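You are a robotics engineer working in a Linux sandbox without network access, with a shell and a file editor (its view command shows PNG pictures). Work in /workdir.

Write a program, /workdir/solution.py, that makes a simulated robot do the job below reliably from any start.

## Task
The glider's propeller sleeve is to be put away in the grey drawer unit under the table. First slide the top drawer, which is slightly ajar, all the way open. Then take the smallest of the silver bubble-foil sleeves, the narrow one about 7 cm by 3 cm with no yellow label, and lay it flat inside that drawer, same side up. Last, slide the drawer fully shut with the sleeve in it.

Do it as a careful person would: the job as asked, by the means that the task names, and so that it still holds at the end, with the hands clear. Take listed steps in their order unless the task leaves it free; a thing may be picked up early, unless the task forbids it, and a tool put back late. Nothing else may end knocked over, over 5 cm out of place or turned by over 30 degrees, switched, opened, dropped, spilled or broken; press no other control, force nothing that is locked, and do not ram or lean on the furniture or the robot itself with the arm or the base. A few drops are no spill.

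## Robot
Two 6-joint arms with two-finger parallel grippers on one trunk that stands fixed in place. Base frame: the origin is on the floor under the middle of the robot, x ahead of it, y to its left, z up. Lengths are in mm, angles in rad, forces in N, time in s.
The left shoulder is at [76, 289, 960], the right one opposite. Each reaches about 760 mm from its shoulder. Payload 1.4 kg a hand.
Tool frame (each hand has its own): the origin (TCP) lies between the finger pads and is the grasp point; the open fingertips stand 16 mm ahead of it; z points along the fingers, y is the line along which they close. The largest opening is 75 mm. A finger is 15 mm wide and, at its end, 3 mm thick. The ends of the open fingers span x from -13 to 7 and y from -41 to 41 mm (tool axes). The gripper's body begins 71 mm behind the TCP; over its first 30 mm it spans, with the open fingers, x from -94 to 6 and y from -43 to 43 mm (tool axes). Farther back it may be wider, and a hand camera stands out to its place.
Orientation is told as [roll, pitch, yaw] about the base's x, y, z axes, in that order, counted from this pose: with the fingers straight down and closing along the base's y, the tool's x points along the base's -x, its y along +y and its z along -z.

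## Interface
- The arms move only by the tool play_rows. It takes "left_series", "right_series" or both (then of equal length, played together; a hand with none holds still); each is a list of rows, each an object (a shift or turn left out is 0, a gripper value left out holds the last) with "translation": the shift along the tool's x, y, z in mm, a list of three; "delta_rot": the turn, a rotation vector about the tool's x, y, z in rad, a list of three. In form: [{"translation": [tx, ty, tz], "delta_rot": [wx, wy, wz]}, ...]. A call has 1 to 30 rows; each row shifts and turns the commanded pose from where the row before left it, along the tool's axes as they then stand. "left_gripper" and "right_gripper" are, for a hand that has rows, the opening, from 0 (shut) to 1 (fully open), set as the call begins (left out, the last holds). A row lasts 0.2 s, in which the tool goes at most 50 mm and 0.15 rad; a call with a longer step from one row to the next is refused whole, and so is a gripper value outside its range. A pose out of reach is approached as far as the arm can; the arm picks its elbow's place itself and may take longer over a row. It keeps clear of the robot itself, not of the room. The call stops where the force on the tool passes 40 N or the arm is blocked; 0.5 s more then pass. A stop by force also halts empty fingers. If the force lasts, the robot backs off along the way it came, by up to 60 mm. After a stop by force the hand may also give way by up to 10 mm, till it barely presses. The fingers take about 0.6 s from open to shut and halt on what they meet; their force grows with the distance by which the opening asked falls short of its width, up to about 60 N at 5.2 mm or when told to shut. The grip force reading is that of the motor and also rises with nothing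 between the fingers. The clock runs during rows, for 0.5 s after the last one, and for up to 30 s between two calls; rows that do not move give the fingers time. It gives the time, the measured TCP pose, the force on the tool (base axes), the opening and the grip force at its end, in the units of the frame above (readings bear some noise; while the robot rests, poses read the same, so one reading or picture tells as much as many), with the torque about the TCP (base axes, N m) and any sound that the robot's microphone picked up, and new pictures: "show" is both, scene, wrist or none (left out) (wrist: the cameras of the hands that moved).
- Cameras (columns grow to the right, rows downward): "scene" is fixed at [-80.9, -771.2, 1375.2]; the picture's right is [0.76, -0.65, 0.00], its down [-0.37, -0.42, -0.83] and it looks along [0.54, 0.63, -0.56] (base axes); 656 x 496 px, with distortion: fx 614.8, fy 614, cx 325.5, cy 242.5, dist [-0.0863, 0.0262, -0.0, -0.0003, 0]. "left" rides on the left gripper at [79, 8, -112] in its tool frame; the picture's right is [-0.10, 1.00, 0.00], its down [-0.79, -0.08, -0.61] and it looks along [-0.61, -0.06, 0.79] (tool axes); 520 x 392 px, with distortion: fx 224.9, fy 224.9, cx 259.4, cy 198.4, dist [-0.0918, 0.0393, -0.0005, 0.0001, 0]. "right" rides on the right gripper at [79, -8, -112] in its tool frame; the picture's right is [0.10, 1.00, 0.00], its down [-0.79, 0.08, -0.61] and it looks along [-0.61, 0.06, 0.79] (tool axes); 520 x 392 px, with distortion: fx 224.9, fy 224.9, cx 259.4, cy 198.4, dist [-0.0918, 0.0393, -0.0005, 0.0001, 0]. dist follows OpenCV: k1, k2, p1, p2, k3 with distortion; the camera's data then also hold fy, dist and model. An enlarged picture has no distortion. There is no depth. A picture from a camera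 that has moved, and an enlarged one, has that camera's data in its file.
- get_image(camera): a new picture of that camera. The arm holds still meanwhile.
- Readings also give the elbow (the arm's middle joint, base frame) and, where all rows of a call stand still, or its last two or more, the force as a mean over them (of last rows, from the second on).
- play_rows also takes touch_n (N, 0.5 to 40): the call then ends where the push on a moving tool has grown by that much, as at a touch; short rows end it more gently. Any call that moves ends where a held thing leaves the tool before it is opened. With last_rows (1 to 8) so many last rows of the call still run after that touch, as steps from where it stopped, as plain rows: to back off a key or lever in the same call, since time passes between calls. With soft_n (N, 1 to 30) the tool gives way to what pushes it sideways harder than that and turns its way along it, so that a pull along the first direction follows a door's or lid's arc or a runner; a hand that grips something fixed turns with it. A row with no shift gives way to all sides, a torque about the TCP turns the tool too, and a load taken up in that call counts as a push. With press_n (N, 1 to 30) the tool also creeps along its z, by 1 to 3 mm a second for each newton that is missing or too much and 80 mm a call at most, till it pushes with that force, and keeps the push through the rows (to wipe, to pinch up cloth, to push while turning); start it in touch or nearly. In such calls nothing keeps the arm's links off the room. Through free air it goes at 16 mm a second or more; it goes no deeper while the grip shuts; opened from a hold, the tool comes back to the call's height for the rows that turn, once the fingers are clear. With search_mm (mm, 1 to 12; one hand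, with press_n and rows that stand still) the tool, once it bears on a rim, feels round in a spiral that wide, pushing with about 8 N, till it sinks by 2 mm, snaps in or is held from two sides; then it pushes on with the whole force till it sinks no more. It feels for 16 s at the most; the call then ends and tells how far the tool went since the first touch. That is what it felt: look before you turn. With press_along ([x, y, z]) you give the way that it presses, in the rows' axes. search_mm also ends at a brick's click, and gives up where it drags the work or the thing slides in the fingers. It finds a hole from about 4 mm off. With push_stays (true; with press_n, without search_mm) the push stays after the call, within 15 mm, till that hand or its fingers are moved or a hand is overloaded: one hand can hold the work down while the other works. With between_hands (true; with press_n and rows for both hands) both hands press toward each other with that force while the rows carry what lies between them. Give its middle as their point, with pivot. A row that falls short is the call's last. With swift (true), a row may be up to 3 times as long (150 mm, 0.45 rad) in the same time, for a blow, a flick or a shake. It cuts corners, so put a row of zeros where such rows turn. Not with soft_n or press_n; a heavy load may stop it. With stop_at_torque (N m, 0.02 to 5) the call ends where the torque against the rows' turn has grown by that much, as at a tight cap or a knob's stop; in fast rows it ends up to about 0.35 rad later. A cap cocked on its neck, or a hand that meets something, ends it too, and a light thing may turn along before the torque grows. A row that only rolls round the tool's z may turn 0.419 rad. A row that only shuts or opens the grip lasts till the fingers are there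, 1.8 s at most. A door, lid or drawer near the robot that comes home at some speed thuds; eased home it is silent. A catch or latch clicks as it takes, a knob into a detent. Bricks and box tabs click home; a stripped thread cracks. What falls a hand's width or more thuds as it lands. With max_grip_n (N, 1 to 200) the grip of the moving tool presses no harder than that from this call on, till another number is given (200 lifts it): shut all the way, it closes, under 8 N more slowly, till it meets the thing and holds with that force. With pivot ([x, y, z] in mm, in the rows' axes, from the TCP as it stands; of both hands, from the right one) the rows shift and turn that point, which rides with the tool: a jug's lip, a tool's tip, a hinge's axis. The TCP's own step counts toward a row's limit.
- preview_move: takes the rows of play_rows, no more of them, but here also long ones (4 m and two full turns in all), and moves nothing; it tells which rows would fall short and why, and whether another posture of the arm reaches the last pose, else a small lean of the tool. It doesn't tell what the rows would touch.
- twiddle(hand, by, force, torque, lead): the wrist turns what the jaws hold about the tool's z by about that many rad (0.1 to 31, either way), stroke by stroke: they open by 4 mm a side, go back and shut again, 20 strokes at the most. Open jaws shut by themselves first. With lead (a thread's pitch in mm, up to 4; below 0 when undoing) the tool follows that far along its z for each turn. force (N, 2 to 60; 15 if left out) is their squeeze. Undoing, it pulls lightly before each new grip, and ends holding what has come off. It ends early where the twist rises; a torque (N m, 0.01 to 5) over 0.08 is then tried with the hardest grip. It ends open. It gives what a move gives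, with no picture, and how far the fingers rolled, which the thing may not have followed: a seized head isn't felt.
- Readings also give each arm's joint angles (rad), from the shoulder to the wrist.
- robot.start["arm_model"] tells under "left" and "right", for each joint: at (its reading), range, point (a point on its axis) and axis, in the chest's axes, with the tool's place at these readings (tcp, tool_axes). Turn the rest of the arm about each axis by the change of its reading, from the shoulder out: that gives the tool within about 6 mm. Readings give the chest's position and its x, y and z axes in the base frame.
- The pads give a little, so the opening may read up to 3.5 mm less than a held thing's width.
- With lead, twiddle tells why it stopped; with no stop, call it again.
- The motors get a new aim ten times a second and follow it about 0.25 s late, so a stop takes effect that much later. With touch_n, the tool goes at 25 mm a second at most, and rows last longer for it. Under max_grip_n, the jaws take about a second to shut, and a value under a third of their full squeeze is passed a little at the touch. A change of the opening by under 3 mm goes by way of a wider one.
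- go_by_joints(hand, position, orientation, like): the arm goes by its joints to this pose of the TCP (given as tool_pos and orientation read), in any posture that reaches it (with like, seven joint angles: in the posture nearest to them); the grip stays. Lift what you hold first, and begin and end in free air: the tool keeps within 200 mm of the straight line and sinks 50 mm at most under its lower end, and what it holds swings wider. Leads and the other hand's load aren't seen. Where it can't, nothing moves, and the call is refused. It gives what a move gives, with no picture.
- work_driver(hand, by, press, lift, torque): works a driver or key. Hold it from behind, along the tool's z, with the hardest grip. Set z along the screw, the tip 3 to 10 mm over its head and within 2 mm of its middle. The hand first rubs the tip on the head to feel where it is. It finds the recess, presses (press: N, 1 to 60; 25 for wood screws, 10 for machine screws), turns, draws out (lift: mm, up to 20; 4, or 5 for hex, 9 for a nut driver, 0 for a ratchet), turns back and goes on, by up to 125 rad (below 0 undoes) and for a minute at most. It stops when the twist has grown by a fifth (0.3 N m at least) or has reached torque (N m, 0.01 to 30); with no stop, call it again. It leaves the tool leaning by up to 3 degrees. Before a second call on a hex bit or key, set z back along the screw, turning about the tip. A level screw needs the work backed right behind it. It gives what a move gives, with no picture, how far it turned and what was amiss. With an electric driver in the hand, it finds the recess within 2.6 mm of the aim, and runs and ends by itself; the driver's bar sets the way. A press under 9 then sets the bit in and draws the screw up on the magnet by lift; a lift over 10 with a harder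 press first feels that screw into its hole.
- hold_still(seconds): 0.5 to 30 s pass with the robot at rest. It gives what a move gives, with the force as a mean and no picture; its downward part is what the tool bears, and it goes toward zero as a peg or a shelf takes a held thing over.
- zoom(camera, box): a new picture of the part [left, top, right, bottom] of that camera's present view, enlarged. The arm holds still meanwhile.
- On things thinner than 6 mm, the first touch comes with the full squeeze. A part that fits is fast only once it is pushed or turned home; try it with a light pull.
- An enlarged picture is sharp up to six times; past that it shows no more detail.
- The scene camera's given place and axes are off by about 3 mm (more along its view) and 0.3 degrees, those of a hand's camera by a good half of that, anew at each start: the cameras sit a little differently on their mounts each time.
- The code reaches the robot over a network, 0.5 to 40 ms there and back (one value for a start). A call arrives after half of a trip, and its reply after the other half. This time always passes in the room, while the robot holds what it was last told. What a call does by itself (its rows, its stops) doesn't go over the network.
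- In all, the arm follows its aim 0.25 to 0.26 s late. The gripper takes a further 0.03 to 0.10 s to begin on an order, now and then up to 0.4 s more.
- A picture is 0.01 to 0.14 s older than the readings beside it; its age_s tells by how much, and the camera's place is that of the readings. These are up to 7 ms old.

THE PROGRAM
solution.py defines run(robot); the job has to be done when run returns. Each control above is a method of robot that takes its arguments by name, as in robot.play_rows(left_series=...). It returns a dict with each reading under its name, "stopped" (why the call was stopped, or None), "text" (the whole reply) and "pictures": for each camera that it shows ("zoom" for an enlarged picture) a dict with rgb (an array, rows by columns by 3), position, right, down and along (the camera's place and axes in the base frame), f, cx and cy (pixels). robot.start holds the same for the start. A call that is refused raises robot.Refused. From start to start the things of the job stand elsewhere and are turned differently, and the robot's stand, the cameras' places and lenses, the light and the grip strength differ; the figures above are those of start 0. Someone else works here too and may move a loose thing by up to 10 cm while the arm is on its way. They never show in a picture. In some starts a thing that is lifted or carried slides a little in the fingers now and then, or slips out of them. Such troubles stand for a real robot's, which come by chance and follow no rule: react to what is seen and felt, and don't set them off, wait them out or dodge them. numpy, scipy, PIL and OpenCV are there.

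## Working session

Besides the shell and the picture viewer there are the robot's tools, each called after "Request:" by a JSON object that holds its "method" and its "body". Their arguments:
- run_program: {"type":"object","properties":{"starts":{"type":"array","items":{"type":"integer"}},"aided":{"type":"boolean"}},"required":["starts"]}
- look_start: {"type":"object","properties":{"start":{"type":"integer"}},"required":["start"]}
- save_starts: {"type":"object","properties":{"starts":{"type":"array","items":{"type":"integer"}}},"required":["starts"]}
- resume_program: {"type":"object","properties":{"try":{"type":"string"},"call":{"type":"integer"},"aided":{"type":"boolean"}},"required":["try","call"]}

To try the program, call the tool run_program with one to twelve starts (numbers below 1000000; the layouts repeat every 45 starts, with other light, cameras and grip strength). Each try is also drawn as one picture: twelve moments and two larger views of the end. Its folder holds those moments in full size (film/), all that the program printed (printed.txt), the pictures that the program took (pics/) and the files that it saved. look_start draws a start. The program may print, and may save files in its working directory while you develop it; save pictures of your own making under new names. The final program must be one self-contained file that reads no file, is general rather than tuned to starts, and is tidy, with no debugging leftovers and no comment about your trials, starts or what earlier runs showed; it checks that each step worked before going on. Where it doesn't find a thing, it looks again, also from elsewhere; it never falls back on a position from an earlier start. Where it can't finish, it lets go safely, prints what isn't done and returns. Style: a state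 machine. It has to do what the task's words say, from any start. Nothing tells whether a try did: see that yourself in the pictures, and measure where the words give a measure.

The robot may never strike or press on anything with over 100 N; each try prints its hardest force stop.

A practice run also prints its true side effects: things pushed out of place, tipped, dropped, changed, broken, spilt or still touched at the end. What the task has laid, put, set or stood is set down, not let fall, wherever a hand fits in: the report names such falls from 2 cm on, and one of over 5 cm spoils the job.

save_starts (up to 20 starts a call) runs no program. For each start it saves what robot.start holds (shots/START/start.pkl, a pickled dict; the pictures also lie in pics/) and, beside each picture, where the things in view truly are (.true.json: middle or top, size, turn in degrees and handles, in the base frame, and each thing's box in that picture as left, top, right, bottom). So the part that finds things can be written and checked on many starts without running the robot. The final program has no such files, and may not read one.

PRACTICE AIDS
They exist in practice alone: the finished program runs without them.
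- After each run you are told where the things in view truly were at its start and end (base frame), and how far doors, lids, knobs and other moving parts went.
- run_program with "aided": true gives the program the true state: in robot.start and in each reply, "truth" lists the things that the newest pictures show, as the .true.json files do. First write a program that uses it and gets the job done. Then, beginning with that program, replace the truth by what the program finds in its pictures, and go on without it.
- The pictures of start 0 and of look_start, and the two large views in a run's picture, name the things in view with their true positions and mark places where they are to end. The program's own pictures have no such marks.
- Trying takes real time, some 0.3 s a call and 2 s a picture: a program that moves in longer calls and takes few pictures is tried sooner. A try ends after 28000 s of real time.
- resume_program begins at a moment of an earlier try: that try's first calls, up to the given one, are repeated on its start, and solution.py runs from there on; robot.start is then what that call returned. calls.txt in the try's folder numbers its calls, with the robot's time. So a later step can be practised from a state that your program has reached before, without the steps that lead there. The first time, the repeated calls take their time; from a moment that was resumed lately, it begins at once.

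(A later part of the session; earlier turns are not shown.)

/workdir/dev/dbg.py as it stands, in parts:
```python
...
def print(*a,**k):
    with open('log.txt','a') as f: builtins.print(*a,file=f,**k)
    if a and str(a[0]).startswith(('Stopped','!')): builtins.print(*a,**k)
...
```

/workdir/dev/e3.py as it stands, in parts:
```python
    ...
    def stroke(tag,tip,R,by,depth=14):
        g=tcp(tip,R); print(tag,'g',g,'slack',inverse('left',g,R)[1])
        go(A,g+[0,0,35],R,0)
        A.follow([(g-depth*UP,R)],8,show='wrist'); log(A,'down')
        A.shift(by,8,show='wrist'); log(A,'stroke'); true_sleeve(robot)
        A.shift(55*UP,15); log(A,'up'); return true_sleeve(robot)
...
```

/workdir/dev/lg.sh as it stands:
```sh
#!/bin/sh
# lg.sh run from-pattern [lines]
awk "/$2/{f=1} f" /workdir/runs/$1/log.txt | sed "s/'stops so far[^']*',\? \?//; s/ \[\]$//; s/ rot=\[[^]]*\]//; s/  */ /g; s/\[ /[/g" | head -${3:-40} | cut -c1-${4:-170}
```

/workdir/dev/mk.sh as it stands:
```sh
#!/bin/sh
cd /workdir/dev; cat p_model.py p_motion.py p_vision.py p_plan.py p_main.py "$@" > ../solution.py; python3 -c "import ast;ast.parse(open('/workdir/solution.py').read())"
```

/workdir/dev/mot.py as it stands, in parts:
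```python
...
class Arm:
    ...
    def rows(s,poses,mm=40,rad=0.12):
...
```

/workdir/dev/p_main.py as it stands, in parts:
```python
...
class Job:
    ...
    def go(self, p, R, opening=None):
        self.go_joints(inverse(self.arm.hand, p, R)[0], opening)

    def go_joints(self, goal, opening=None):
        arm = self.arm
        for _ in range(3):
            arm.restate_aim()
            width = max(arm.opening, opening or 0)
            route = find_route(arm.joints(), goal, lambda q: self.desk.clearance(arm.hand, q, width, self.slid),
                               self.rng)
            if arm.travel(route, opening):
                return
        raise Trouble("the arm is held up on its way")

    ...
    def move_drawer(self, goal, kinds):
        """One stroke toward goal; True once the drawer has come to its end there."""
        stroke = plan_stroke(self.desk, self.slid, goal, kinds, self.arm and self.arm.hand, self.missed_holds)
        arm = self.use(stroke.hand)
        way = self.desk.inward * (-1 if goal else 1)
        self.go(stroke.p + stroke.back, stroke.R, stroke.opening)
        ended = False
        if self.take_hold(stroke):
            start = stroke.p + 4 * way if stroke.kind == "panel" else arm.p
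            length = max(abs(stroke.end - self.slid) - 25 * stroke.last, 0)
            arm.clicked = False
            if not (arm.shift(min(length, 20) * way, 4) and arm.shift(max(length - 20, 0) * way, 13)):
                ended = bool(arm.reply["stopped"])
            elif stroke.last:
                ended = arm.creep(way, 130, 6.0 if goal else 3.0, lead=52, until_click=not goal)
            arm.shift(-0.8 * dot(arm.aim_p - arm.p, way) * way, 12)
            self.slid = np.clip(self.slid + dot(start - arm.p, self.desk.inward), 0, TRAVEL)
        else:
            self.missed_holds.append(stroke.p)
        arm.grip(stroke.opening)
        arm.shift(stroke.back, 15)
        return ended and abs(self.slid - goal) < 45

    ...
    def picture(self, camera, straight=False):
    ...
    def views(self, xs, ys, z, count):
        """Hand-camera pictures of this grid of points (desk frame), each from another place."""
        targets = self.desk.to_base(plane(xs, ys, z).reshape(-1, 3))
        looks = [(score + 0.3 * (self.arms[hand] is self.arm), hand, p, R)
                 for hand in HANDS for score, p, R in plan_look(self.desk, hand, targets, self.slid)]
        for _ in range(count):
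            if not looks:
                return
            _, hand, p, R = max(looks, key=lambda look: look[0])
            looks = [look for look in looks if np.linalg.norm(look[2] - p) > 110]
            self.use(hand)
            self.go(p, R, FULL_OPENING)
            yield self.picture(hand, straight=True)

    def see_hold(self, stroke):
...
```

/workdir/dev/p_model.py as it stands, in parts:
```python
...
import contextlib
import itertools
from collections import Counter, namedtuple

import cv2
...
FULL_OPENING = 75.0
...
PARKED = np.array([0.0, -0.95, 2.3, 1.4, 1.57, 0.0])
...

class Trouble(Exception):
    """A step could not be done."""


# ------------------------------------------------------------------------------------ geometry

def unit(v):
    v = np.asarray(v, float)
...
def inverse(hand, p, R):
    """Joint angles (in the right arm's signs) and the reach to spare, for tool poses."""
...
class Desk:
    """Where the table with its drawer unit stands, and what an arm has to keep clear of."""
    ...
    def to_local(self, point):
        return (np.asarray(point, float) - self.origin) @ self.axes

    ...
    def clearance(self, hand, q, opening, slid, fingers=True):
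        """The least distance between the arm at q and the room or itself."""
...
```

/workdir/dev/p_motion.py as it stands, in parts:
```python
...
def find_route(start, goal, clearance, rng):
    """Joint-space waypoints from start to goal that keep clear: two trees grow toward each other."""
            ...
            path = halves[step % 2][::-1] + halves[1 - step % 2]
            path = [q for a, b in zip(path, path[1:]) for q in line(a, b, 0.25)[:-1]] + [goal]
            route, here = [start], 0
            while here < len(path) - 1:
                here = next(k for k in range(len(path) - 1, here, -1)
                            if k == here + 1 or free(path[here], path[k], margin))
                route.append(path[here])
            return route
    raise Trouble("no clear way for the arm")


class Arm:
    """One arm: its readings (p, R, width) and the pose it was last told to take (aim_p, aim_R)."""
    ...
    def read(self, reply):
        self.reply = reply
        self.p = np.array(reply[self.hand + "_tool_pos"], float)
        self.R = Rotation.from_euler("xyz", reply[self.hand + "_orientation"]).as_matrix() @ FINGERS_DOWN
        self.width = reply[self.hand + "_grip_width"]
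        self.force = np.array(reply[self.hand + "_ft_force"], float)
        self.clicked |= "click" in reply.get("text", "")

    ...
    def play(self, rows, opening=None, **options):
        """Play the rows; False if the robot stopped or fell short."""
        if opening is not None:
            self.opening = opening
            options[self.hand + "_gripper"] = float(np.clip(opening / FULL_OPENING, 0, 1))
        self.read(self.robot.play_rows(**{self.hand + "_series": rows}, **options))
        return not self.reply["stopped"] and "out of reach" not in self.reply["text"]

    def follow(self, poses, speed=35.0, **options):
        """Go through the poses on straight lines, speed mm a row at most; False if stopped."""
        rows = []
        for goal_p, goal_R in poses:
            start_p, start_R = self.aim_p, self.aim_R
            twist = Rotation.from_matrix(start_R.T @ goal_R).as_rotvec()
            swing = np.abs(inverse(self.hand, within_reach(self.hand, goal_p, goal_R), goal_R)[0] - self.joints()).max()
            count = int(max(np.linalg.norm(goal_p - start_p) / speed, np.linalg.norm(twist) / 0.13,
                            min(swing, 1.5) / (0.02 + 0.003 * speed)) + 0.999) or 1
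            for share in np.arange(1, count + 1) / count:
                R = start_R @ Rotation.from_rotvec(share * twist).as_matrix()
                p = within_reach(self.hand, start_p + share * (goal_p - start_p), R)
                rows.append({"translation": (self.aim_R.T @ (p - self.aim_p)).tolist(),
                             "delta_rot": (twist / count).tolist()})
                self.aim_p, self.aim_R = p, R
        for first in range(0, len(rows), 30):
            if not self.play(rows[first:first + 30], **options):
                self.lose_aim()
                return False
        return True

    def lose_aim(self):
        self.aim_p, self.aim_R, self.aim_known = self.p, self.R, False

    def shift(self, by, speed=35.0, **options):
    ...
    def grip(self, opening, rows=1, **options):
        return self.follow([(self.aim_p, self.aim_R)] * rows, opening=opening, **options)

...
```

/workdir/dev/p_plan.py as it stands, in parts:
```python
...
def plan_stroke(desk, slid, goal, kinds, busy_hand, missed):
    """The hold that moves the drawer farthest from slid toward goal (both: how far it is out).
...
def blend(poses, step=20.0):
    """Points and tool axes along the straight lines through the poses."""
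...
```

```bash
cd /workdir/dev && ./lg.sh 026_start99 "== shut" 60 220; echo; ./lg.sh 026_start103 "== lay_down" 30; echo; ./lg.sh 026_start108 "== lay_down" 30
```

```text
== shut_drawer slid 445
 plan_stroke wall left 445->325 False head -0 pitch 60 roll 0
 9r l t=134.2 p=[338. 145.1 677. ] err=[-0.7 1.1 -3.6] F=[2.1 -1.3 -3.2] w=65.5 gf=0.0 
 pic 94 hold_wall ['left'] ([441.0, 42.0, 583.0], -20.0, 0) 444.9
 find_ridge 3.0
 8r l t=137.3 p=[374.7 140.8 622.8] err=[1. 0. 2.8] F=[-2.4 0.3 3.1] w=65.5 gf=0.0 
 1r l t=140.2 p=[374.7 139.4 621.9] err=[1. -1.4 1.9] F=[-2.9 1.2 4.4] w=12.6 gf=31.0 
 1r l t=140.9 p=[374.6 139.2 622. ] err=[0.9 -0.2 2. ] F=[-3.3 1.8 4.1] w=12.6 gf=31.2 
 5r l t=142.4 p=[384.7 140.7 622.1] err=[-9. 1.4 2.1] F=[-5.9 2.7 7.6] w=12.6 gf=30.7 
 8r l t=144.5 p=[485.9 141.3 622.6] err=[-7.8 2.6 2.6] F=[-5.8 3. 5.7] w=12.6 gf=30.8 
 1r l t=145.2 p=[486.1 140.8 622.8] err=[-1.3 2.1 2.8] F=[2.6 0.7 2.6] w=12.6 gf=31.0 
 1r l t=146.4 p=[490.9 138.1 624.6] err=[3.5 -0.6 4.6] F=[0. 1.5 0.9] w=65.8 gf=0.1 
 5r l t=147.9 p=[452.7 140.7 675.7] err=[0.3 1.8 -4.9] F=[4.2 -1.2 -3.7] w=65.8 gf=0.1 
== shut_drawer slid 334
 plan_stroke panel right 334->214 False head -30 pitch 65 roll -45
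 19r l t=152.6 p=[146.3 301.8 988.5] err=[4.4 1.9 1.5] F=[1.1 -2.7 0.3] w=65.8 gf=0.1 
Stopped: no clear way for the arm. Not done: shut the drawer.
 2r r t=159.6 p=[148.1 -300.4 988.5] err=[6.2 -0.3 1.5] F=[0.4 1. 0.6] w=75.0 gf=0.0 
 5r r t=161.1 p=[131.3 -300.8 1021. ] err=[6.6 -0.7 -7.6] F=[-1. 1. -3.5] w=75.0 gf=0.1 ['right hand out of reach, approached as far as the arm can: row 5 (row 5: joint 4 at its end (1 is at the shoulder); short by 9.0 m
 2r r t=162.8 p=[141.4 -302. 989.5] err=[-0.5 -1.9 2.5] F=[0.7 -2.2 2.3] w=75.0 gf=0.1 
! surv open4 insp find appr touc pick lay_ chec shut2 [short]

== lay_down slid 445
 plan_carry 58 spots; [313.9 127.5 595.1] head -8 pitch 54 roll 0
 28r l t=119.3 p=[512.3 184. 643.4] err=[-1.7 0.1 3.3] F=[-3.3 1.4 3.8] w=22.0 gf=6.3 
 5r l t=120.9 p=[512.9 183.5 608. ] err=[-1.1 -0.4 2.9] F=[-1.6 1.3 2.8] w=22.0 gf=6.0 
 1r l t=121.6 p=[512.8 183.6 603.5] err=[-1.2 -0.3 3.4] F=[-3.9 2. 5.1] w=22.0 gf=5.9 
 1r l t=122.3 p=[512.8 183.7 598.6] err=[-1.2 -0.2 3.5] F=[-5.3 1.5 5.1] w=22.0 gf=6.1 
 1r l t=123.6 p=[515.6 182.1 594.9] err=[1.6 -1.8 4.8] F=[-1.6 0.9 3.9] w=21.9 gf=8.5 
 1r l t=124.3 p=[516.8 182. 594.7] err=[2.8 -1.9 9.6] F=[-5.7 2.4 6.9] w=21.9 gf=9.5 
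 1r l t=125.1 p=[521.3 180.8 594.2] err=[7.3 -3.1 14.1] F=[-4.1 1. 7.9] w=21.9 gf=9.1 
 3r l t=126.8 p=[522.9 183.3 595.7] err=[8.9 -0.6 15.6] F=[0. 0.9 1.4] w=49.8 gf=0.0 
 8r l t=129.0 p=[513.3 185.2 654.8] err=[-0.7 1.3 -5.3] F=[2.8 -0.3 -4.3] w=50.0 gf=0.0 
== check_sleeve slid 445
 pic 90 check_sleeve ['left'] ([519.0, 178.0, 583.0], -10.0, 0) 442.9
 match_sleeve 0.70 [512.5 182.4 582. ] 172 elev 42
== shut_drawer slid 445
 plan_stroke wall left 445->225 False head -0 pitch 60 roll 0
 10r l t=133.1 p=[293.5 293.8 677.5] err=[-2. -0.5 -3.1] F=[-0.4 0.3 -4.5] w=65.9 gf=0.1 
 pic 93 hold_wall ['left'] ([519.0, 178.0, 583.0], -10.0, 0) 442.9
 find_ridge 1.0
 8r l t=136.3 p=[330.3 292.6 620.8] err=[-0.2 -0.6 0.8] F=[-0.5 -0.9 4.3] w=65.9 gf=0.0 
 1r l t=138.7 p=[331.3 294.8 620.5] err=[0.8 1.6 0.5] F=[-0.3 2.7 1.2] w=12.5 gf=37.5 
 1r l t=139.4 p=[331.2 295. 620.5] err=[0.7 0.2 0.5] F=[-1. 1. 0.1] w=12.5 gf=38.1 
 5r l t=140.9 p=[340.4 295. 620.4] err=[-10.1 0.3 0.4] F=[-6.2 1.7 6.8] w=12.3 gf=38.2 
 16r l t=144.6 p=[535.9 296.9 620.7] err=[-14.6 3.1 0.7] F=[-10.6 1.9 6.9] w=12.3 gf=36.8 
 2r l t=145.6 p=[535.9 296.9 621.1] err=[-2.9 3.1 1.1] F=[6.3 2.4 -0.8] w=12.3 gf=37.1 
 1r l t=147.1 p=[535.1 297.3 620.6] err=[-3.7 3.5 0.6] F=[-2.3 0.3 0.3] w=66.5 gf=0.1 
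 5r l t=148.7 p=[500.9 293.9 677.1] err=[-2.9 -0.1 -3.5] F=[3.6 1. -4.3] w=66.5 gf=0.0 
== shut_drawer slid 240
 plan_stroke panel right 240->0 True head -0 pitch 25 roll -90
 19r l t=154.4 p=[148. 299.6 988.6] err=[6.1 -0.3 1.6] F=[1.3 1.8 3.3] w=66.5 gf=0.2 

== lay_down slid 445
 plan_carry 55 spots; [274.6 125.6 595.3] head -0 pitch 74 roll 0
 25r r t=109.3 p=[467.9 7.4 645.3] err=[0.4 0. 5. ] F=[-5.6 -5.6 4.7] w=22.8 gf=8.8 
 5r r t=110.8 p=[467.8 8.3 609.6] err=[0.3 0.9 4.3] F=[-6.4 -4.8 3.4] w=22.8 gf=8.8 
 1r r t=111.5 p=[467.7 8.1 604.8] err=[0.2 0.7 4.5] F=[-7.8 -6.6 4.5] w=22.8 gf=8.6 
 1r r t=112.3 p=[467.9 8.3 599.4] err=[0.4 0.9 4.1] F=[-7.2 -5.3 4.9] w=22.8 gf=8.4 
 1r r t=113.1 p=[468.5 9.1 597.9] err=[1. 1.7 7.6] F=[-10.4 -7.8 7.6] w=22.5 gf=8.5 
 1r r t=113.8 p=[469.2 9.2 597.3] err=[1.7 1.8 12. ] F=[-1.8 -0.9 3.5] w=22.5 gf=8.7 
 1r r t=114.6 p=[469.2 9.1 597. ] err=[1.7 1.7 16.7] F=[-7.2 -6.1 9.2] w=22.5 gf=8.4 
 3r r t=115.9 p=[469.5 0.5 598. ] err=[2. -6.9 17.7] F=[1.9 -1.2 7.3] w=49.2 gf=0.0 
 8r r t=118.1 p=[469. 3.9 652.9] err=[1.5 -3.5 -7.4] F=[4.6 3.9 -3.6] w=49.7 gf=0.0 
== check_sleeve slid 445
 pic 73 check_sleeve ['right'] ([452.0, 1.0, 583.0], 181.0, 0) 445.0
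 match_sleeve 0.74 [458. 12.7 582. ] -0 elev 58
== shut_drawer slid 445
 plan_stroke panel left 445->65 False head -60 pitch 25 roll 0
 24r r t=125.3 p=[146.8 -301. 990.3] err=[4.9 -0.9 3.3] F=[0.5 -1.3 2.7] w=49.7 gf=0.1 
 24r l t=130.8 p=[321.5 280.3 613.6] err=[1.3 0.8 0.8] F=[0.6 -0.3 0.4] w=0.0 gf=17.3 
 8r l t=132.9 p=[345.2 254.2 614.8] err=[0.2 -0.6 2. ] F=[-0.8 3.8 3.9] w=0.0 gf=17.2 
 5r l t=134.5 p=[356.3 243.7 612.8] err=[-2.8 3.1 0. ] F=[-1.9 4. 3.3] w=0.0 gf=17.8 
 28r l t=140.7 p=[610.5 -10.6 611.7] err=[-3. 3.5 -1.1] F=[-14.3 8.2 11.2] w=0.0 gf=18.1 
 1r l t=141.4 p=[610.4 -11. 611.8] err=[-0.5 0.5 -1. ] F=[4. 0. -1.2] w=0.0 gf=17.7 
 1r l t=142.2 p=[610.4 -11. 611.6] err=[-0.5 0.5 -1.2] F=[3.1 -0.3 -2.4] w=0.0 gf=17.3 
 5r l t=143.7 p=[578.9 12.2 599.7] err=[-7.3 -1. -13.1] F=[5.2 -1.8 -4.9] w=0.0 gf=17.7 
== shut_drawer slid 73
 plan_stroke panel right 73->0 True head -45 pitch 25 roll -90
 27r l t=150.4 p=[148. 298.3 988.9] err=[6.1 -1.6 1.9] F=[1.3 0.6 2.5] w=0.0 gf=17.5 
 24r r t=156.0 p=[320.6 -241.8 612.5] err=[2.6 5.4 -0.3] F=[-0.2 0.7 1.8] w=0.0 gf=14.4 
 9r r t=158.4 p=[346.6 -268.6 616.3] err=[3.9 3.3 3.5] F=[-1.8 2.8 2.5] w=0.0 gf=15.0 
 6r r t=160.1 p=[359.7 -279.9 617. ] err=[2.8 6.2 4.2] F=[-2.6 4.6 2.3] w=0.0 gf=15.0 
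```

View /workdir/runs/026_start99/film.png

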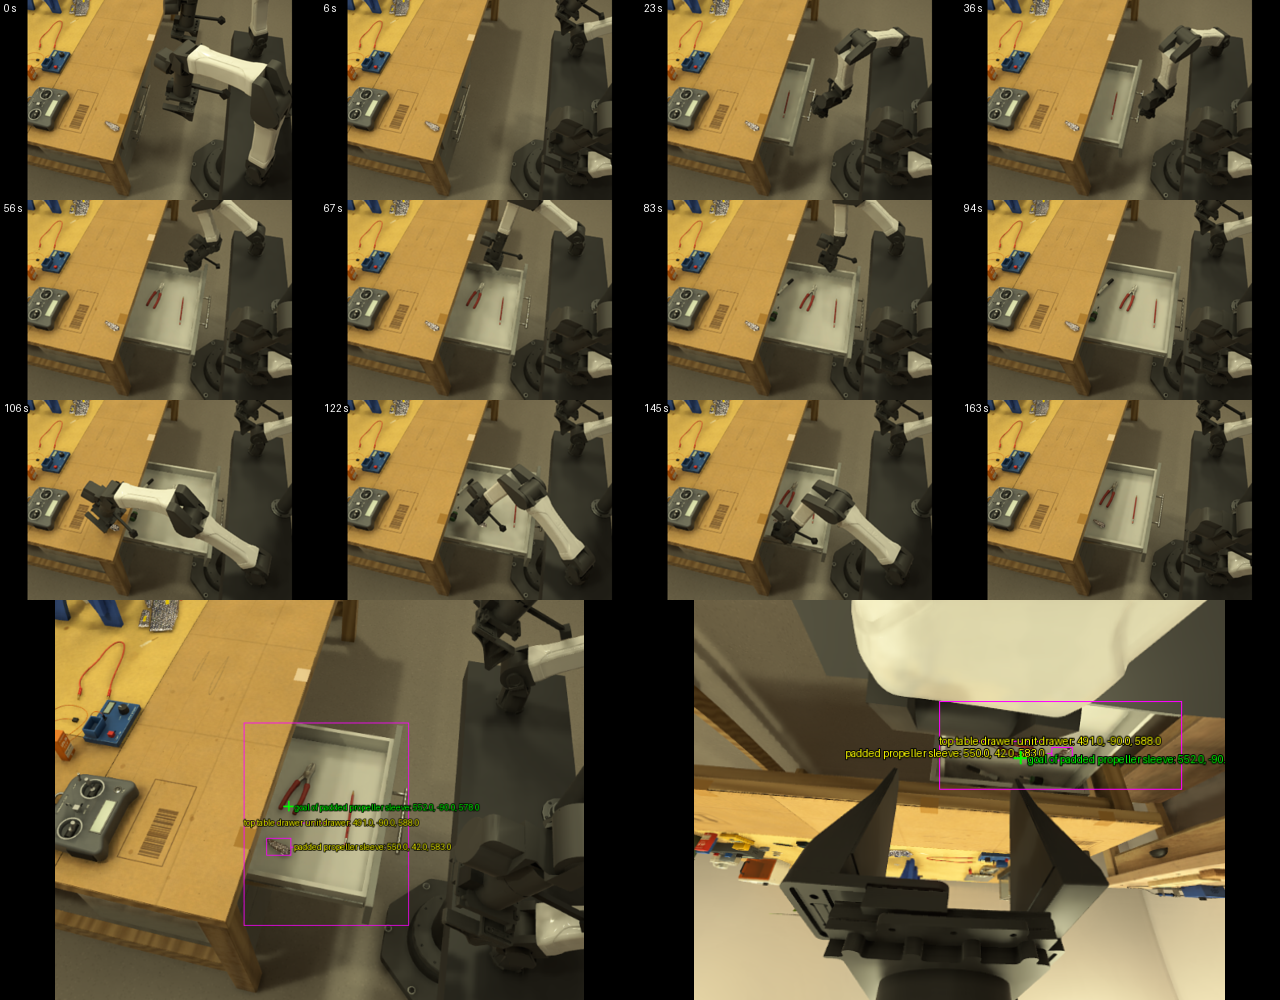

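```bash
cd /workdir/dev && cat lib.py t_stroke.py; grep -n "find_desk\|plan_stroke" /workdir/runs/026_start99/log.txt /workdir/runs/026_start106/log.txt
```

```text
import os
_here=os.path.dirname(os.path.abspath(__file__))
for _f in ('p_model','p_motion','p_vision','p_plan'):
    if os.path.exists(f'{_here}/{_f}.py'): exec(compile(open(f'{_here}/{_f}.py').read(),f'{_here}/{_f}.py','exec'))
from util import load,pic,Image,json,pickle
def desk_of(s):
    d,R,o,S,T=load(s%45); return Desk(o+40*R[:,0],np.arctan2(R[1,0],R[0,0])),np.array(S['centre']),np.radians(S['yaw']+15)
class FakeRobot:
    def __init__(s,d): s.start=d
def arms_of(d): return [Arm(FakeRobot(d),h) for h in HANDS]
import glob
def run_pics(pattern):
    """(start, rec, picture) for all recorded pictures"""
    for f in sorted(glob.glob(f'/workdir/runs/{pattern}/rec.pkl')):
        dn=os.path.dirname(f); s=int(dn.split('start')[-1]); rec=pickle.load(open(f,'rb'))
        files=[x for x in sorted(glob.glob(dn+'/pics/*.png')) if not os.path.basename(x).startswith('000')]
        items=[(r,c) for r in rec for c in r['cams']]
        if len(files)!=len(items): continue
        for (r,c),fn in zip(items,files):
            P=pic(fn)
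            for k in ('position','right','down','along'): P[k]=np.array(P[k],float)
            yield s,r,c,P,fn
def arm_for(r,cam,P,width=75):
    if cam+'_tool_pos' in r['read']: return Arm(FakeRobot(r['read']),cam)
    d=load(0)[0]; A=Arm(FakeRobot(d),cam); Q=d['pictures'][cam]
    C0=np.stack([Q['right'],Q['down'],Q['along']],1); C=np.stack([P['right'],P['down'],P['along']],1)
    M=C@C0.T; A.p=P['position']+M@(A.p-Q['position']); A.R=M@A.R; A.width=width; return A
from lib import *
from multiprocessing import Pool
def one(s):
    desk=desk_of(s)[0]; out=f'{s} '; slid=40.; hand=None
    for goal,kinds in ((445.,('handle','wall')),(0.,('panel','wall'))):
        for n in range(6):
            try: k=plan_stroke(desk,slid,goal,kinds,hand,[])
            except Trouble: out+='FAIL '; break
            out+=f'{k.kind[0]}{k.hand[0]}'+(f'x{desk.to_local(k.p)[0]+slid:.0f}' if k.kind=='wall' else '')+f'>{k.end:.0f} '
            slid=k.end; hand=k.hand
            if k.last: break
            slid-=12*(1 if goal else -1)
        slid=427. if s in (7,29,30,42) else 445.; out+='| '
    return out
if __name__=='__main__':
    seen={}
    for s in range(45): d=desk_of(s)[0]; seen.setdefault((tuple(d.origin.round(-1)),round(d.yaw,1)),s)
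    with Pool(2) as P:
        for o in P.map(one,list(seen.values())): print(o)
/workdir/runs/026_start99/log.txt:5:    find_desk [587.3 -94.5   0. ] -0.3
/workdir/runs/026_start99/log.txt:7:    plan_stroke handle right 40->200 False head -0 pitch 55 roll -90
/workdir/runs/026_start99/log.txt:20:    plan_stroke handle right 185->245 False head -0 pitch 65 roll -90
/workdir/runs/026_start99/log.txt:33:    plan_stroke wall right 229->389 False head -0 pitch 60 roll 0
/workdir/runs/026_start99/log.txt:46:    plan_stroke wall right 376->445 True head -0 pitch 80 roll 0
/workdir/runs/026_start99/log.txt:120:    plan_stroke wall left 445->325 False head -0 pitch 60 roll 0
/workdir/runs/026_start99/log.txt:133:    plan_stroke panel right 334->214 False head -30 pitch 65 roll -45
/workdir/runs/026_start106/log.txt:5:    find_desk [582.7 -92.    0. ] -0.1
/workdir/runs/026_start106/log.txt:7:    plan_stroke handle right 40->200 False head -0 pitch 55 roll -90
/workdir/runs/026_start106/log.txt:20:    plan_stroke handle right 182->242 False head -0 pitch 65 roll -90
/workdir/runs/026_start106/log.txt:33:    plan_stroke wall right 224->384 False head -0 pitch 60 roll 0
/workdir/runs/026_start106/log.txt:46:    plan_stroke wall right 368->445 True head -0 pitch 70 roll 0
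/workdir/runs/026_start106/log.txt:120:    plan_stroke wall left 445->325 False head -0 pitch 60 roll 0
/workdir/runs/026_start106/log.txt:133:    plan_stroke wall left 336->236 False head -0 pitch 60 roll 0
/workdir/runs/026_start106/log.txt:146:    plan_stroke panel left 250->90 False head -0 pitch 65 roll 90
/workdir/runs/026_start106/log.txt:155:    plan_stroke panel left 119->0 True head -0 pitch 25 roll 90
```

```bash
cd /workdir/dev && cat > t_route.py <<'E'
from lib import *
import time
np.set_printoptions(precision=2,suppress=True,linewidth=200)
desk=Desk([587.3,-94.5],np.radians(-0.3)); slid=334.
k=plan_stroke(desk,slid,0.,('panel','wall'),'left',[])
print(k.kind,k.hand,k.p,k.end,k.score)
goal=inverse(k.hand,k.p+k.back,k.R)[0]; print(goal)
for w in (75,0):
    c=lambda q: desk.clearance(k.hand,q,w,slid)
    print(w,c(np.array([PARKED,goal])))
    for seed in range(3):
        t=time.time()
        try: r=find_route(PARKED,goal,c,np.random.default_rng(seed)); print(len(r),time.time()-t)
        except Trouble: print('fail',time.time()-t)
E
python3 t_route.py; nproc
```

```text
wall left [384.54 143.56 620.  ] 214.0 80.89151392263508
[-0.57  0.73  2.4  -0.44  1.84 -0.5 ]
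75 [-5.73 41.91]
2 0.008816719055175781
2 0.008246183395385742
2 0.008017539978027344
0 [-5.73 28.27]
2 0.007709026336669922
2 0.007816791534423828
2 0.007765293121337891
2
```

```bash
cd /workdir/dev && cat > t_route.py <<'E'
from lib import *
import time
np.set_printoptions(precision=2,suppress=True,linewidth=200)
desk=Desk([587.3,-94.5],np.radians(-0.3))
for slid in (333.5,333.7,333.9,334.2,334.4):
    k=plan_stroke(desk,slid,0.,('panel','wall'),'left',[])
    print(slid,k.kind,k.hand,k.p,k.end,k.score)
k=plan_stroke(desk,slid,0.,('panel',),'right',[])
print(slid,k.kind,k.hand,k.p,k.end,k.score)
goal=inverse(k.hand,k.p+k.back,k.R)[0]; print(goal)
for w in (75,0):
    c=lambda q: desk.clearance(k.hand,q,w,slid)
    print(w,c(np.array([PARKED,goal])))
    for seed in range(3):
        t=time.time()
        try: r=find_route(PARKED,goal,c,np.random.default_rng(seed)); print(len(r),time.time()-t)
        except Trouble: print('fail',time.time()-t)
E
python3 t_route.py
```

```text
333.5 panel right [275.8   70.51 620.5 ] 213.5 109.56841843615352
333.7 panel right [275.6   70.52 620.5 ] 213.7 108.97694769388168
333.9 wall left [409.64 143.43 620.  ] 253.89999999999998 80.74118817247295
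334.2 wall left [384.34 143.57 620.  ] 214.2 81.47266677659826
334.4 wall left [384.14 143.57 620.  ] 214.39999999999998 82.05402152590011Traceback (most recent call last):
  File "/workdir/dev/t_route.py", line 8, in <module>
    k=plan_stroke(desk,slid,0.,('panel',),'right',[])
  File "/workdir/dev/p_plan.py", line 64, in plan_stroke
    raise Trouble("no hold on the drawer is in reach")
lib.Trouble: no hold on the drawer is in reach
```

```bash
cd /workdir/dev && for r in 026_start90 026_start102 026_start100 026_start104; do echo $r; grep -B3 -A3 "out of reach" /workdir/runs/$r/log.txt | sed "s/'stops so far[^']*',\? \?//; s/ \[\]$//; s/ rot=\[[^]]*\]//; s/  */ /g; s/\[ /[/g; s/hand out of reach, approached as far as the arm can//" | cut -c1-330 | head -14; grep plan_stroke /workdir/runs/$r/log.txt; done
```

```text
026_start90
 1r r t=48.0 p=[317.5 -374.4 624.2] err=[19. -0.8 4.2] F=[6.4 -1.8 -0.1] w=11.9 gf=32.4 
 1r r t=48.7 p=[316.9 -375.2 624.4] err=[24.4 -1.7 4.4] F=[10.3 -0.9 0.4] w=11.9 gf=31.5 
 1r r t=49.5 p=[316.7 -375.3 624.6] err=[30.2 -1.8 4.6] F=[12.9 0.4 -4.3] w=11.9 gf=33.0 
 1r r t=50.2 p=[316.6 -375.4 624.5] err=[36.1 -1.9 4.5] F=[12.6 -0.3 -2.8] w=11.9 gf=31.9 ["right : row 1 (row 1: the arm would meet the robot's body; short by 4.0 mm and 0.0 rad)"]
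 1r r t=50.9 p=[316.6 -375.4 624.6] err=[0. 0. 0.1] F=[12.5 1. -3.6] w=11.9 gf=32.0 
 1r r t=52.0 p=[287.8 -372.2 622. ] err=[-28.8 3.2 -2.5] F=[0.7 0. 0.9] w=65.3 gf=0.0 ['the right forearm leant on something, up to 7 N']
 6r r t=52.7 p=[287.8 -372.3 621.9] err=[6.2 3. -63.2] F=[1. 1. 1.3] w=65.3 gf=0.1 ["right : row 1 (row 1: the arm would meet the robot's body; short by 12.0 mm and 0.0 rad)"]
== open_drawer slid 445
 plan_stroke wall right 445->445 True head -0 pitch 90 roll 0
 18r r t=57.9 p=[372.7 -363.7 692.6] err=[1.2 1.8 2.6] F=[-0.8 0.3 0.7] w=65.3 gf=0.1 
    plan_stroke handle right 40->260 False head -0 pitch 55 roll -90
    plan_stroke wall right 245->445 True head -0 pitch 60 roll 0
    plan_stroke wall right 445->445 True head -0 pitch 90 roll 0
    plan_stroke wall left 445->225 False head -0 pitch 60 roll 0
    plan_stroke panel left 238->58 False head -0 pitch 45 roll 90
    plan_stroke panel left 73->0 True head -0 pitch 25 roll 90
026_start102
 1r l t=51.2 p=[266. 256.5 618.5] err=[5.1 1.1 -1.5] F=[2.6 5.4 0.3] w=12.6 gf=40.0 
 1r l t=52.0 p=[262.8 252.8 618.4] err=[6.1 1.7 -1.6] F=[3.4 6.7 -0.6] w=12.6 gf=39.7 
 1r l t=52.7 p=[262.2 251.3 618.3] err=[9.7 4.4 -1.7] F=[6.9 9.5 -1.6] w=12.9 gf=40.6 
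 1r l t=53.4 p=[262.1 250.9 618.4] err=[13.9 8.3 -1.6] F=[6.5 10. -0.7] w=12.9 gf=40.7 ["left : row 1 (row 1: the arm would meet the robot's body; short by 5.0 mm and 0.0 rad)"]
 1r l t=54.2 p=[262.1 250.9 618.3] err=[0. 0. -0.1] F=[6.1 10.2 -0.4] w=12.9 gf=40.4 
 1r l t=55.1 p=[252.6 246.9 617.9] err=[-9.5 -4. -0.5] F=[0.2 0.5 -2.8] w=65.6 gf=0.0 
 6r l t=55.9 p=[252.6 246.9 617.9] err=[15.1 20.9 -61.1] F=[0.4 0.9 -1.8] w=65.6 gf=0.1 ["left : row 1 (row 1: the arm would meet the robot's body; short by 11.0 mm and 0.0 rad)"]
== open_drawer slid 445
 plan_stroke wall left 445->445 True head 45 pitch 90 roll 0
 9r l t=59.1 p=[280. 272.8 686.7] err=[-4.5 -0. -3.3] F=[0.2 -0.7 -2.9] w=65.6 gf=0.0 
    plan_stroke handle left 40->380 False head 45 pitch 55 roll 90
    plan_stroke wall left 365->445 True head 45 pitch 60 roll 0
    plan_stroke wall left 445->445 True head 45 pitch 90 roll 0
    plan_stroke panel right 445->125 False head 45 pitch 35 roll 0
    plan_stroke panel left 136->0 True head 45 pitch 25 roll 90
026_start100
 5r l t=19.7 p=[556.8 218.3 598.8] err=[14.9 8.8 0.3] F=[9. 0.4 0. ] w=11.2 gf=36.8 
 25r l t=25.3 p=[328.4 -6.1 596.6] err=[12.7 10.6 -1.9] F=[0.4 10.2 4.2] w=11.2 gf=36.6 
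 2r l t=26.2 p=[329.8 -5.3 596.7] err=[4.8 2.1 -1.8] F=[0.8 -3.5 -0.1] w=11.2 gf=36.7 
 1r l t=28.0 p=[330.6 -4.8 597. ] err=[5.6 2.6 -1.5] F=[-0.1 1. 0.6] w=36.3 gf=0.1 ["left : row 1 (row 1: the arm can't take that pose from this posture; short by 0.0 mm and 0.07 rad)"]
 5r l t=29.5 p=[296. -28.9 648. ] err=[-6.2 4.3 -6.3] F=[1.7 -5.2 -3.8] w=36.3 gf=0.1 
== open_drawer slid 362
 plan_stroke handle right 362->445 True head 66 pitch 43 roll 105
--
 3r l t=170.7 p=[455.6 348.5 611. ] err=[0.6 -0.4 -1.8] F=[2.4 2.1 -2.1] w=0.0 gf=0.1 
== finish slid 0
 30r l t=177.5 p=[197. 290.9 983.8] err=[55.1 -9. -3.2] F=[-0.1 1.8 -0.3] w=0.0 gf=0.1 
 2r l t=178.5 p=[151.9 296.5 986.4] err=[10. -3.4 -0.6] F=[-0.2 -3.2 -0.6] w=0.0 gf=0.0 ["left : row 2 (row 2: the arm would meet the robot's body; short by 9.0 mm and 0.017 rad)"]
 1r l t=179.9 p=[142.4 298.9 986.4] err=[0.5 -1. -0.6] F=[1.1 -4.6 -4.2] w=0.0 gf=0.0 
! surv open [short] open insp find appr touc pick lay_ chec shut2 <click> fini [short]
    plan_stroke handle left 40->380 False head 45 pitch 55 roll 90
    plan_stroke handle right 362->445 True head 66 pitch 43 roll 105
    plan_stroke panel right 445->145 False head 45 pitch 35 roll 45
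    plan_stroke panel left 163->0 True head 45 pitch 25 roll 90
026_start104
 5r l t=29.2 p=[304.6 -34. 652.5] err=[0.4 7.5 -9.3] F=[0.6 -1.6 -2.6] w=36.1 gf=0.1 
== open_drawer slid 358
 plan_stroke handle right 358->445 True head 45 pitch 55 roll 90
 28r l t=35.8 p=[148.3 299.3 988. ] err=[6.4 -0.6 1. ] F=[2.4 -2.1 3.1] w=36.1 gf=0.0 ["left : row 28 (row 28: the arm would meet the robot's body; short by 4.0 mm and 0.017 rad)"]
 1r l t=37.3 p=[145.3 300.3 988.6] err=[3.4 0.4 1.6] F=[-0.4 -2.3 2.3] w=36.1 gf=0.0 
 23r r t=42.4 p=[364.2 -97.3 659.8] err=[1.6 -1. 1.5] F=[-1.2 -1. 4. ] w=35.9 gf=0.0 
 pic 21 hold_handle ['right'] ([598.0, 327.0, 804.0], 125.0, 0) 354.9
    plan_stroke handle left 40->380 False head 45 pitch 55 roll 90
    plan_stroke handle right 358->445 True head 45 pitch 55 roll 90
    plan_stroke panel right 445->125 False head 45 pitch 35 roll -45
    plan_stroke panel left 138->0 True head 45 pitch 25 roll 90
```

```bash
cd /workdir/dev && ./lg.sh 026_start97 "== open" 26 260; ./lg.sh 025_start32 "== open" 60 200 | grep -B8 -A5 -i "stop"; grep -n -i "stop" /workdir/runs/025_start33/calls.txt | cut -c1-300 | head -5; head -5 /workdir/runs/025_start33/calls.txt | cut -c1-300
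```

```text
== open_drawer slid 40
 plan_stroke handle right 40->445 True head 63 pitch 34 roll 100
 25r r t=12.9 p=[535.8 -52.2 643.6] err=[2.9 -2.6 3.8] F=[-2.2 -0.5 2.8] w=36.0 gf=0.1 
 pic 6 hold_handle ['right'] ([489.0, 324.0, 804.0], 75.0, 0) 40.0
 find_ridge 11.0
 11r r t=16.7 p=[566.8 5.6 617. ] err=[3.2 -1.3 7. ] F=[-7. -2.4 5.7] w=36.0 gf=0.1 
 1r r t=18.9 p=[564.6 4.1 612.8] err=[1. -2.8 2.8] F=[-8.6 -4.8 7.2] w=14.4 gf=49.8 
 1r r t=19.6 p=[564.4 4.6 613. ] err=[0.2 -2.9 1.7] F=[-3.6 -3.6 2.1] w=14.4 gf=49.6 
 5r r t=21.1 p=[557.9 -5.2 613.3] err=[7.8 1.4 2. ] F=[7.5 3.7 -0.6] w=13.4 gf=49.3 
 28r r t=27.3 p=[300. -264.6 602.9] err=[3.8 -2.8 -8.4] F=[1.7 3.9 -2.4] w=13.2 gf=48.3 
 1r r t=28.0 p=[295.7 -268.6 602.6] err=[3.7 -2.5 -8.7] F=[2. 4.9 -1.3] w=13.2 gf=48.0 
 1r r t=28.7 p=[290.9 -273.3 602.3] err=[3.2 -3. -9. ] F=[2.4 4.1 -2.3] w=13.2 gf=48.7 
 1r r t=29.4 p=[286.3 -278.2 602.1] err=[2.8 -3.6 -9.2] F=[2.6 5.2 -1.5] w=13.2 gf=48.8 
 1r r t=30.1 p=[283.7 -280.9 601.7] err=[4.4 -2.1 -9.6] F=[5.9 8.4 -2.2] w=13.2 gf=48.2 
 1r r t=30.8 p=[283.2 -282.2 601.6] err=[8.2 0.9 -9.7] F=[9.9 12.4 -4.5] w=13.2 gf=47.3 
 1r r t=31.5 p=[282.7 -284. 601.5] err=[11.9 3.3 -9.8] F=[13. 16.4 -6.5] w=12.5 gf=44.6 
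 1r r t=32.5 p=[282.9 -281.9 602. ] err=[16.3 9.7 -9.3] F=[1.7 3.5 0. ] w=12.0 gf=42.7 ['stopped in row 1 (right hand): the force on the tool passed its limit at 40 N (the readings are from after the stop); the commanded pose is now the measured one']
 1r r t=33.2 p=[282.9 -281.9 602. ] err=[0. 0. 0.] F=[2.4 4. -0.9] w=12.0 gf=42.4
 1r r t=34.1 p=[283. -282.1 602. ] err=[0.1 -0.2 0. ] F=[1.1 0.9 0.1] w=36.0 gf=0.1
 8r r t=36.2 p=[254. -332.3 638.3] err=[-2.7 1.6 -2.5] F=[0.4 0.5 -1.8] w=36.0 gf=0.1
== inspect_drawer slid 442
 23r r t=42.3 p=[404.7 -94.9 848.5] err=[-2.4 -0.9 -6.5] F=[4.2 1. -1.9] w=74.9 gf=0.0
 pic 25 inspect_drawer ['right'] ([489.0, 324.0, 804.0], 75.0, 0) 427.0
 true_turn [-1.8 2.5 -0.5]
== find_sleeve slid 442
 20r r t=48.0 p=[144.8 -301.5 989.2] err=[2.9 -1.4 2.2] F=[0.4 -0.7 1.2] w=74.9 gf=0.1
1 3.1 s play_rows
2 6.3 s play_rows
3 6.3 s get_image
4 12.2 s play_rows
5 13.3 s hold_still
```

```bash
cd /workdir/dev && cp -r /workdir/dev /tmp/dev_ctx5_start && python3 - <<'E'
import re
def sub(f,a,b,n=1):
    s=open(f).read(); assert s.count(a)>=1,(f,a); open(f,'w').write(s.replace(a,b,n))
sub('p_model.py','import itertools\n','import itertools\nimport re\n')
sub('p_model.py','''class Trouble(Exception):
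    """A step could not be done."""
''','''class Trouble(Exception):
    """A step could not be done."""


class NoWay(Trouble):
    """No clear way leads the arm to its goal."""
''')
sub('p_motion.py','raise Trouble("no clear way for the arm")','raise NoWay("no clear way for the arm")')
sub('p_motion.py','''        rows = []
        for goal_p''','''        rows, aims = [], []
        for goal_p''')
sub('p_motion.py','''                self.aim_p, self.aim_R = p, R
        for first in range(0, len(rows), 30):
            if not self.play(rows[first:first + 30], **options):
                self.lose_aim()
                return False
        return True

    def lose_aim(self):
        self.aim_p, self.aim_R, self.aim_known = self.p, self.R, False
''','''                aims.append((self.aim_p, self.aim_R))
                self.aim_p, self.aim_R = p, R
        for first in range(0, len(rows), 30):
            if not self.play(rows[first:first + 30], **options):
                short = None if self.reply["stopped"] else re.search(r"\\(row (\\d+):", self.reply["text"])
                self.aim_p, self.aim_R = aims[first + int(short[1]) - 1] if short else (self.p, self.R)
                self.aim_known = False
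                return False
        return True
''')
sub('p_main.py','''            width = max(arm.opening, opening or 0)
''','''            width = arm.opening if opening is None else opening
''')
sub('p_main.py','''        self.go(stroke.p + stroke.back, stroke.R, stroke.opening)
        ended = False
''','''        try:
            self.go(stroke.p + stroke.back, stroke.R, stroke.opening)
        except NoWay:
            self.missed_holds.append(stroke.p)
            return False
        ended = False
''')
sub('p_main.py','''            self.go(p, R, FULL_OPENING)
            yield self.picture(hand, straight=True)
''','''            with contextlib.suppress(NoWay):
                self.go(p, R, FULL_OPENING)
                yield self.picture(hand, straight=True)
''')
E
grep -h -o "out of reach[^]]*" /workdir/runs/*/log.txt | sed 's/[0-9.]\+/N/g' | cut -c1-200 | sort | uniq -c | sort -rn | head -20; grep -h -o "stopped in[^]]*" /workdir/runs/*/log.txt | sed 's/[0-9.]\+/N/g' | cut -c1-260 | sort | uniq -c | sort -rn | head
```

```text
     22 out of reach, approached as far as the arm can: row N (row N: the arm would meet the robot's body; short by N mm and N rad)"
      9 out of reach, approached as far as the arm can: row N (row N: the arm can't take that pose from this posture; short by N mm and N rad)"
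      3 out of reach, approached as far as the arm can: row N (row N: the arm would meet the robot's body; short by N mm and N rad)", 'stops so far: N, the hardest at N N'
      2 out of reachN Not done: lay the sleeve in the drawer; shut the drawerN
      1 out of reach, approached as far as the arm can: row N (row N: joint N at its end (N is at the shoulder); short by N mm and N rad)'
      6 stopped in row N (right hand): the force on the tool passed its limit at N N (the readings are from after the stop); the commanded pose is now the measured one'
      4 stopped in row N (left hand): the force on the tool passed its limit at N N (the readings are from after the stop); the commanded pose is now the measured one'
      3 stopped in row N (right hand): the force
      3 stopped in row N (left hand): the held thing left the tool; the commanded pose is now the measured one'
      3 stopped in row N (left hand): the force 
      2 stopped in row N (left hand): the held t
      1 stopped in row N (right hand): the held thing left the tool; the commanded pose is now the measured one'
      1 stopped in row N (right hand): the held thing left
      1 stopped in row N (left hand): the held thing left 
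      1 stopped in row N (left hand): the force
```

```bash
cd /workdir/dev && grep -c "held t" /workdir/runs/*/log.txt | grep -v ":0"; for r in $(grep -l "held t" /workdir/runs/*/log.txt); do echo $r; grep -B3 -A1 "held t" $r | sed "s/'stops so far[^']*',\? \?//; s/ \[\]$//; s/ rot=\[[^]]*\]//; s/  */ /g; s/\[ /[/g" | cut -c1-150; done | head -70
```

```text
/workdir/runs/013_start17/log.txt:1
/workdir/runs/013_start6/log.txt:1
/workdir/runs/016_start6/log.txt:1
/workdir/runs/017_start17/log.txt:1
/workdir/runs/022_start2/log.txt:2
/workdir/runs/024_start41/log.txt:2
/workdir/runs/013_start17/log.txt
 7r show r t=65.4 p=[724.4 0.2 837.8] err=[-0. -1.8 -15.3] F=[8. 4.9 -3.2] w=21.4 gf=14.2 
== lay_down
 pic 40 lay_down ['right'] ([641.0, 489.0, 28.0], 120.0, 90)
 20r show r t=67.7 p=[599.9 32.9 810.3] err=[95. -71.5 170.5] F=[2.4 2.6 0. ] w=13.0 gf=0.1 ['heard: thud', 'stopped in row 9 (right hand): the held t
 30r r t=74.2 p=[515.3 100.4 608.6] err=[10.4 -4. 13.8] F=[-5.3 -6.5 4.9] w=0.0 gf=32.6 
/workdir/runs/013_start6/log.txt
 6r show l t=90.4 p=[740.7 -12.3 842. ] err=[-0.4 -2.6 -10.2] F=[9.4 -4.4 -3. ] w=21.8 gf=14.9 
== lay_down
 pic 56 lay_down ['left'] ([537.0, -79.0, 583.0], -1.0, 178)
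 24r show l t=94.2 p=[557.1 -120.8 816.5] err=[38.9 -47.8 176.7] F=[-7.1 6.6 2.1] w=10.6 gf=0.0 ['heard: thud', 'stopped in row 15 (left hand): the he
 29r l t=100.5 p=[527.3 -84.2 608.2] err=[9.1 -11.2 13.4] F=[-6.3 4.9 6.4] w=0.0 gf=21.8 
/workdir/runs/016_start6/log.txt
 pic 22 ['left'] ([580.0, -124.0, 804.0], 156.0, 1)
! m 101.1 [-55.9 149.6 823.5] (array([9.3, 5.9, 23.7]), 145.0, 1, [580.0, -124.0, 804.0]) w 21.4 13.6 
 pic 24 ['left'] ([574.0, -51.0, 583.0], 139.0, 178)
! m 102.3 [-70.6 149.4 809.6] (array([186.8, 66.7, 128.7]), 128.0, 178, [574.0, -51.0, 583.0]) w 10.2 0.0 stopped in row 2 (left hand): the held thing
/workdir/runs/017_start17/log.txt
 pic 10 ['right'] ([654.0, 13.0, 809.0], -3.0, 9)
! m 70.1 [-56.9 140.5 823.3] (array([-1. , -4. , 30.9]), -14.0, 9, [654.0, 13.0, 809.0]) w 21.1 12.7 
 pic 12 ['right'] ([779.0, 340.0, 15.0], 2.0, 27)
! m 71.2 [-78.3 137.7 813.8] (array([539.1, 284.1, 628.5]), -9.0, 27, [779.0, 340.0, 15.0]) w 9.9 0.1 stopped in row 2 (right hand): the held thing le
/workdir/runs/022_start2/log.txt
== lay_down slid 445
 plan_carry 70 spots; [286.7 148. 594.8] head -0 pitch 50 roll 0
 29r l t=144.0 p=[534.1 -38.8 644.7] err=[-0.6 -1.7 4.9] F=[-6.5 4.8 3.7] w=22.1 gf=10.1 
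 6r l t=146.2 p=[539.1 -44.4 606.1] err=[4.4 -7.3 11.3] F=[0.8 -1.2 0.2] w=12.7 gf=0.2 ['stopped in row 6 (left hand): the held thing left the tool; t
== search_drawer slid 445
--
 3r r t=228.7 p=[667.9 -391.7 604.1] err=[-0.9 3.4 -8.7] F=[4.2 0.5 -5.8] w=0.0 gf=0.0
== finish slid 0
 30r r t=235.4 p=[147.8 -300.3 989.8] err=[5.9 -0.2 2.8] F=[2.3 3.4 4.1] w=0.0 gf=0.0
! surv open3 insp find appr touc rake appr touc rake appr touc pick lay_ [STOP stopped in row 6 (left hand): the held t] sear appr touc pick lay_ shut
/workdir/runs/024_start41/log.txt
 7r l t=108.1 p=[664.4 180.8 826.4] err=[-8.7 0.9 -32. ] F=[4.7 -0.3 -2.7] w=24.5 gf=12.7 
== lay_down slid 445
 plan_carry 60 spots; [271.7 127.8 594.6] head -10 pitch 48 roll 0
 29r l t=109.4 p=[669.2 177.2 845.5] err=[250.7 135.5 205.9] F=[8.9 -0.9 -0.3] w=13.9 gf=0.0 ['stopped in row 1 (left hand): the held thing left the t
 3r l t=110.5 p=[672.8 178. 860.2] err=[4.7 0.7 14.9] F=[-13.4 1.4 -0.4] w=50.0 gf=0.0 
--
 2r r t=136.3 p=[399.7 -84.1 860.1] err=[1.7 2.3 5.1] F=[-4.1 -1.6 0.1] w=74.5 gf=0.1 
 5r r t=137.8 p=[398.2 -85.3 895.2] err=[0.2 1.1 -4.8] F=[-0.6 -0.3 -2. ] w=74.5 gf=0.1 
 18r r t=142.3 p=[145.7 -297.3 991.3] err=[3.8 2.8 4.3] F=[1.9 2.1 1.6] w=74.5 gf=0.0 
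! surv open4 insp find appr touc pick lay_ [STOP stopped in row 1 (left hand): the held t] sear appr3 sear appr
```

```bash
cd /workdir/dev && cat > inj.py <<'E'

# practice only: open the fingers once during the first carry, to exercise the recovery
_follow=Arm.follow
def follow(self,poses,speed=35.0,**o):
    rb=self.robot
    if speed==22 and not rb.__dict__.get('dropped'):
        rb.dropped=True
        rng=np.random.default_rng(int(rb.start['pictures']['scene']['rgb'].sum()))
        u=rng.uniform(*INJ); k=min(int(u),len(poses)-1); f=u-k
        allp=[(self.aim_p,self.aim_R)]+list(poses)
        P,R=blend(allp[k:k+2]); i=int(f*(len(P)-1))
        _follow(self,list(poses[:k])+[(P[i],R[i])],speed)
        w=self.opening; self.grip(34,rows=3); self.grip(w,rows=4)
        rb.trail.append(f'[DROP {u:.1f} {rb.job.desk.to_local(self.p).round()}]')
        self.aim_p,self.aim_R,self.aim_known=self.aim_p,self.aim_R,False
        return False
    return _follow(self,poses,speed,**o)
Arm.follow=follow
INJ=(0,3.6)
E
./mk.sh dbg.py aid.py inj.py
```

```text
(no output)
```

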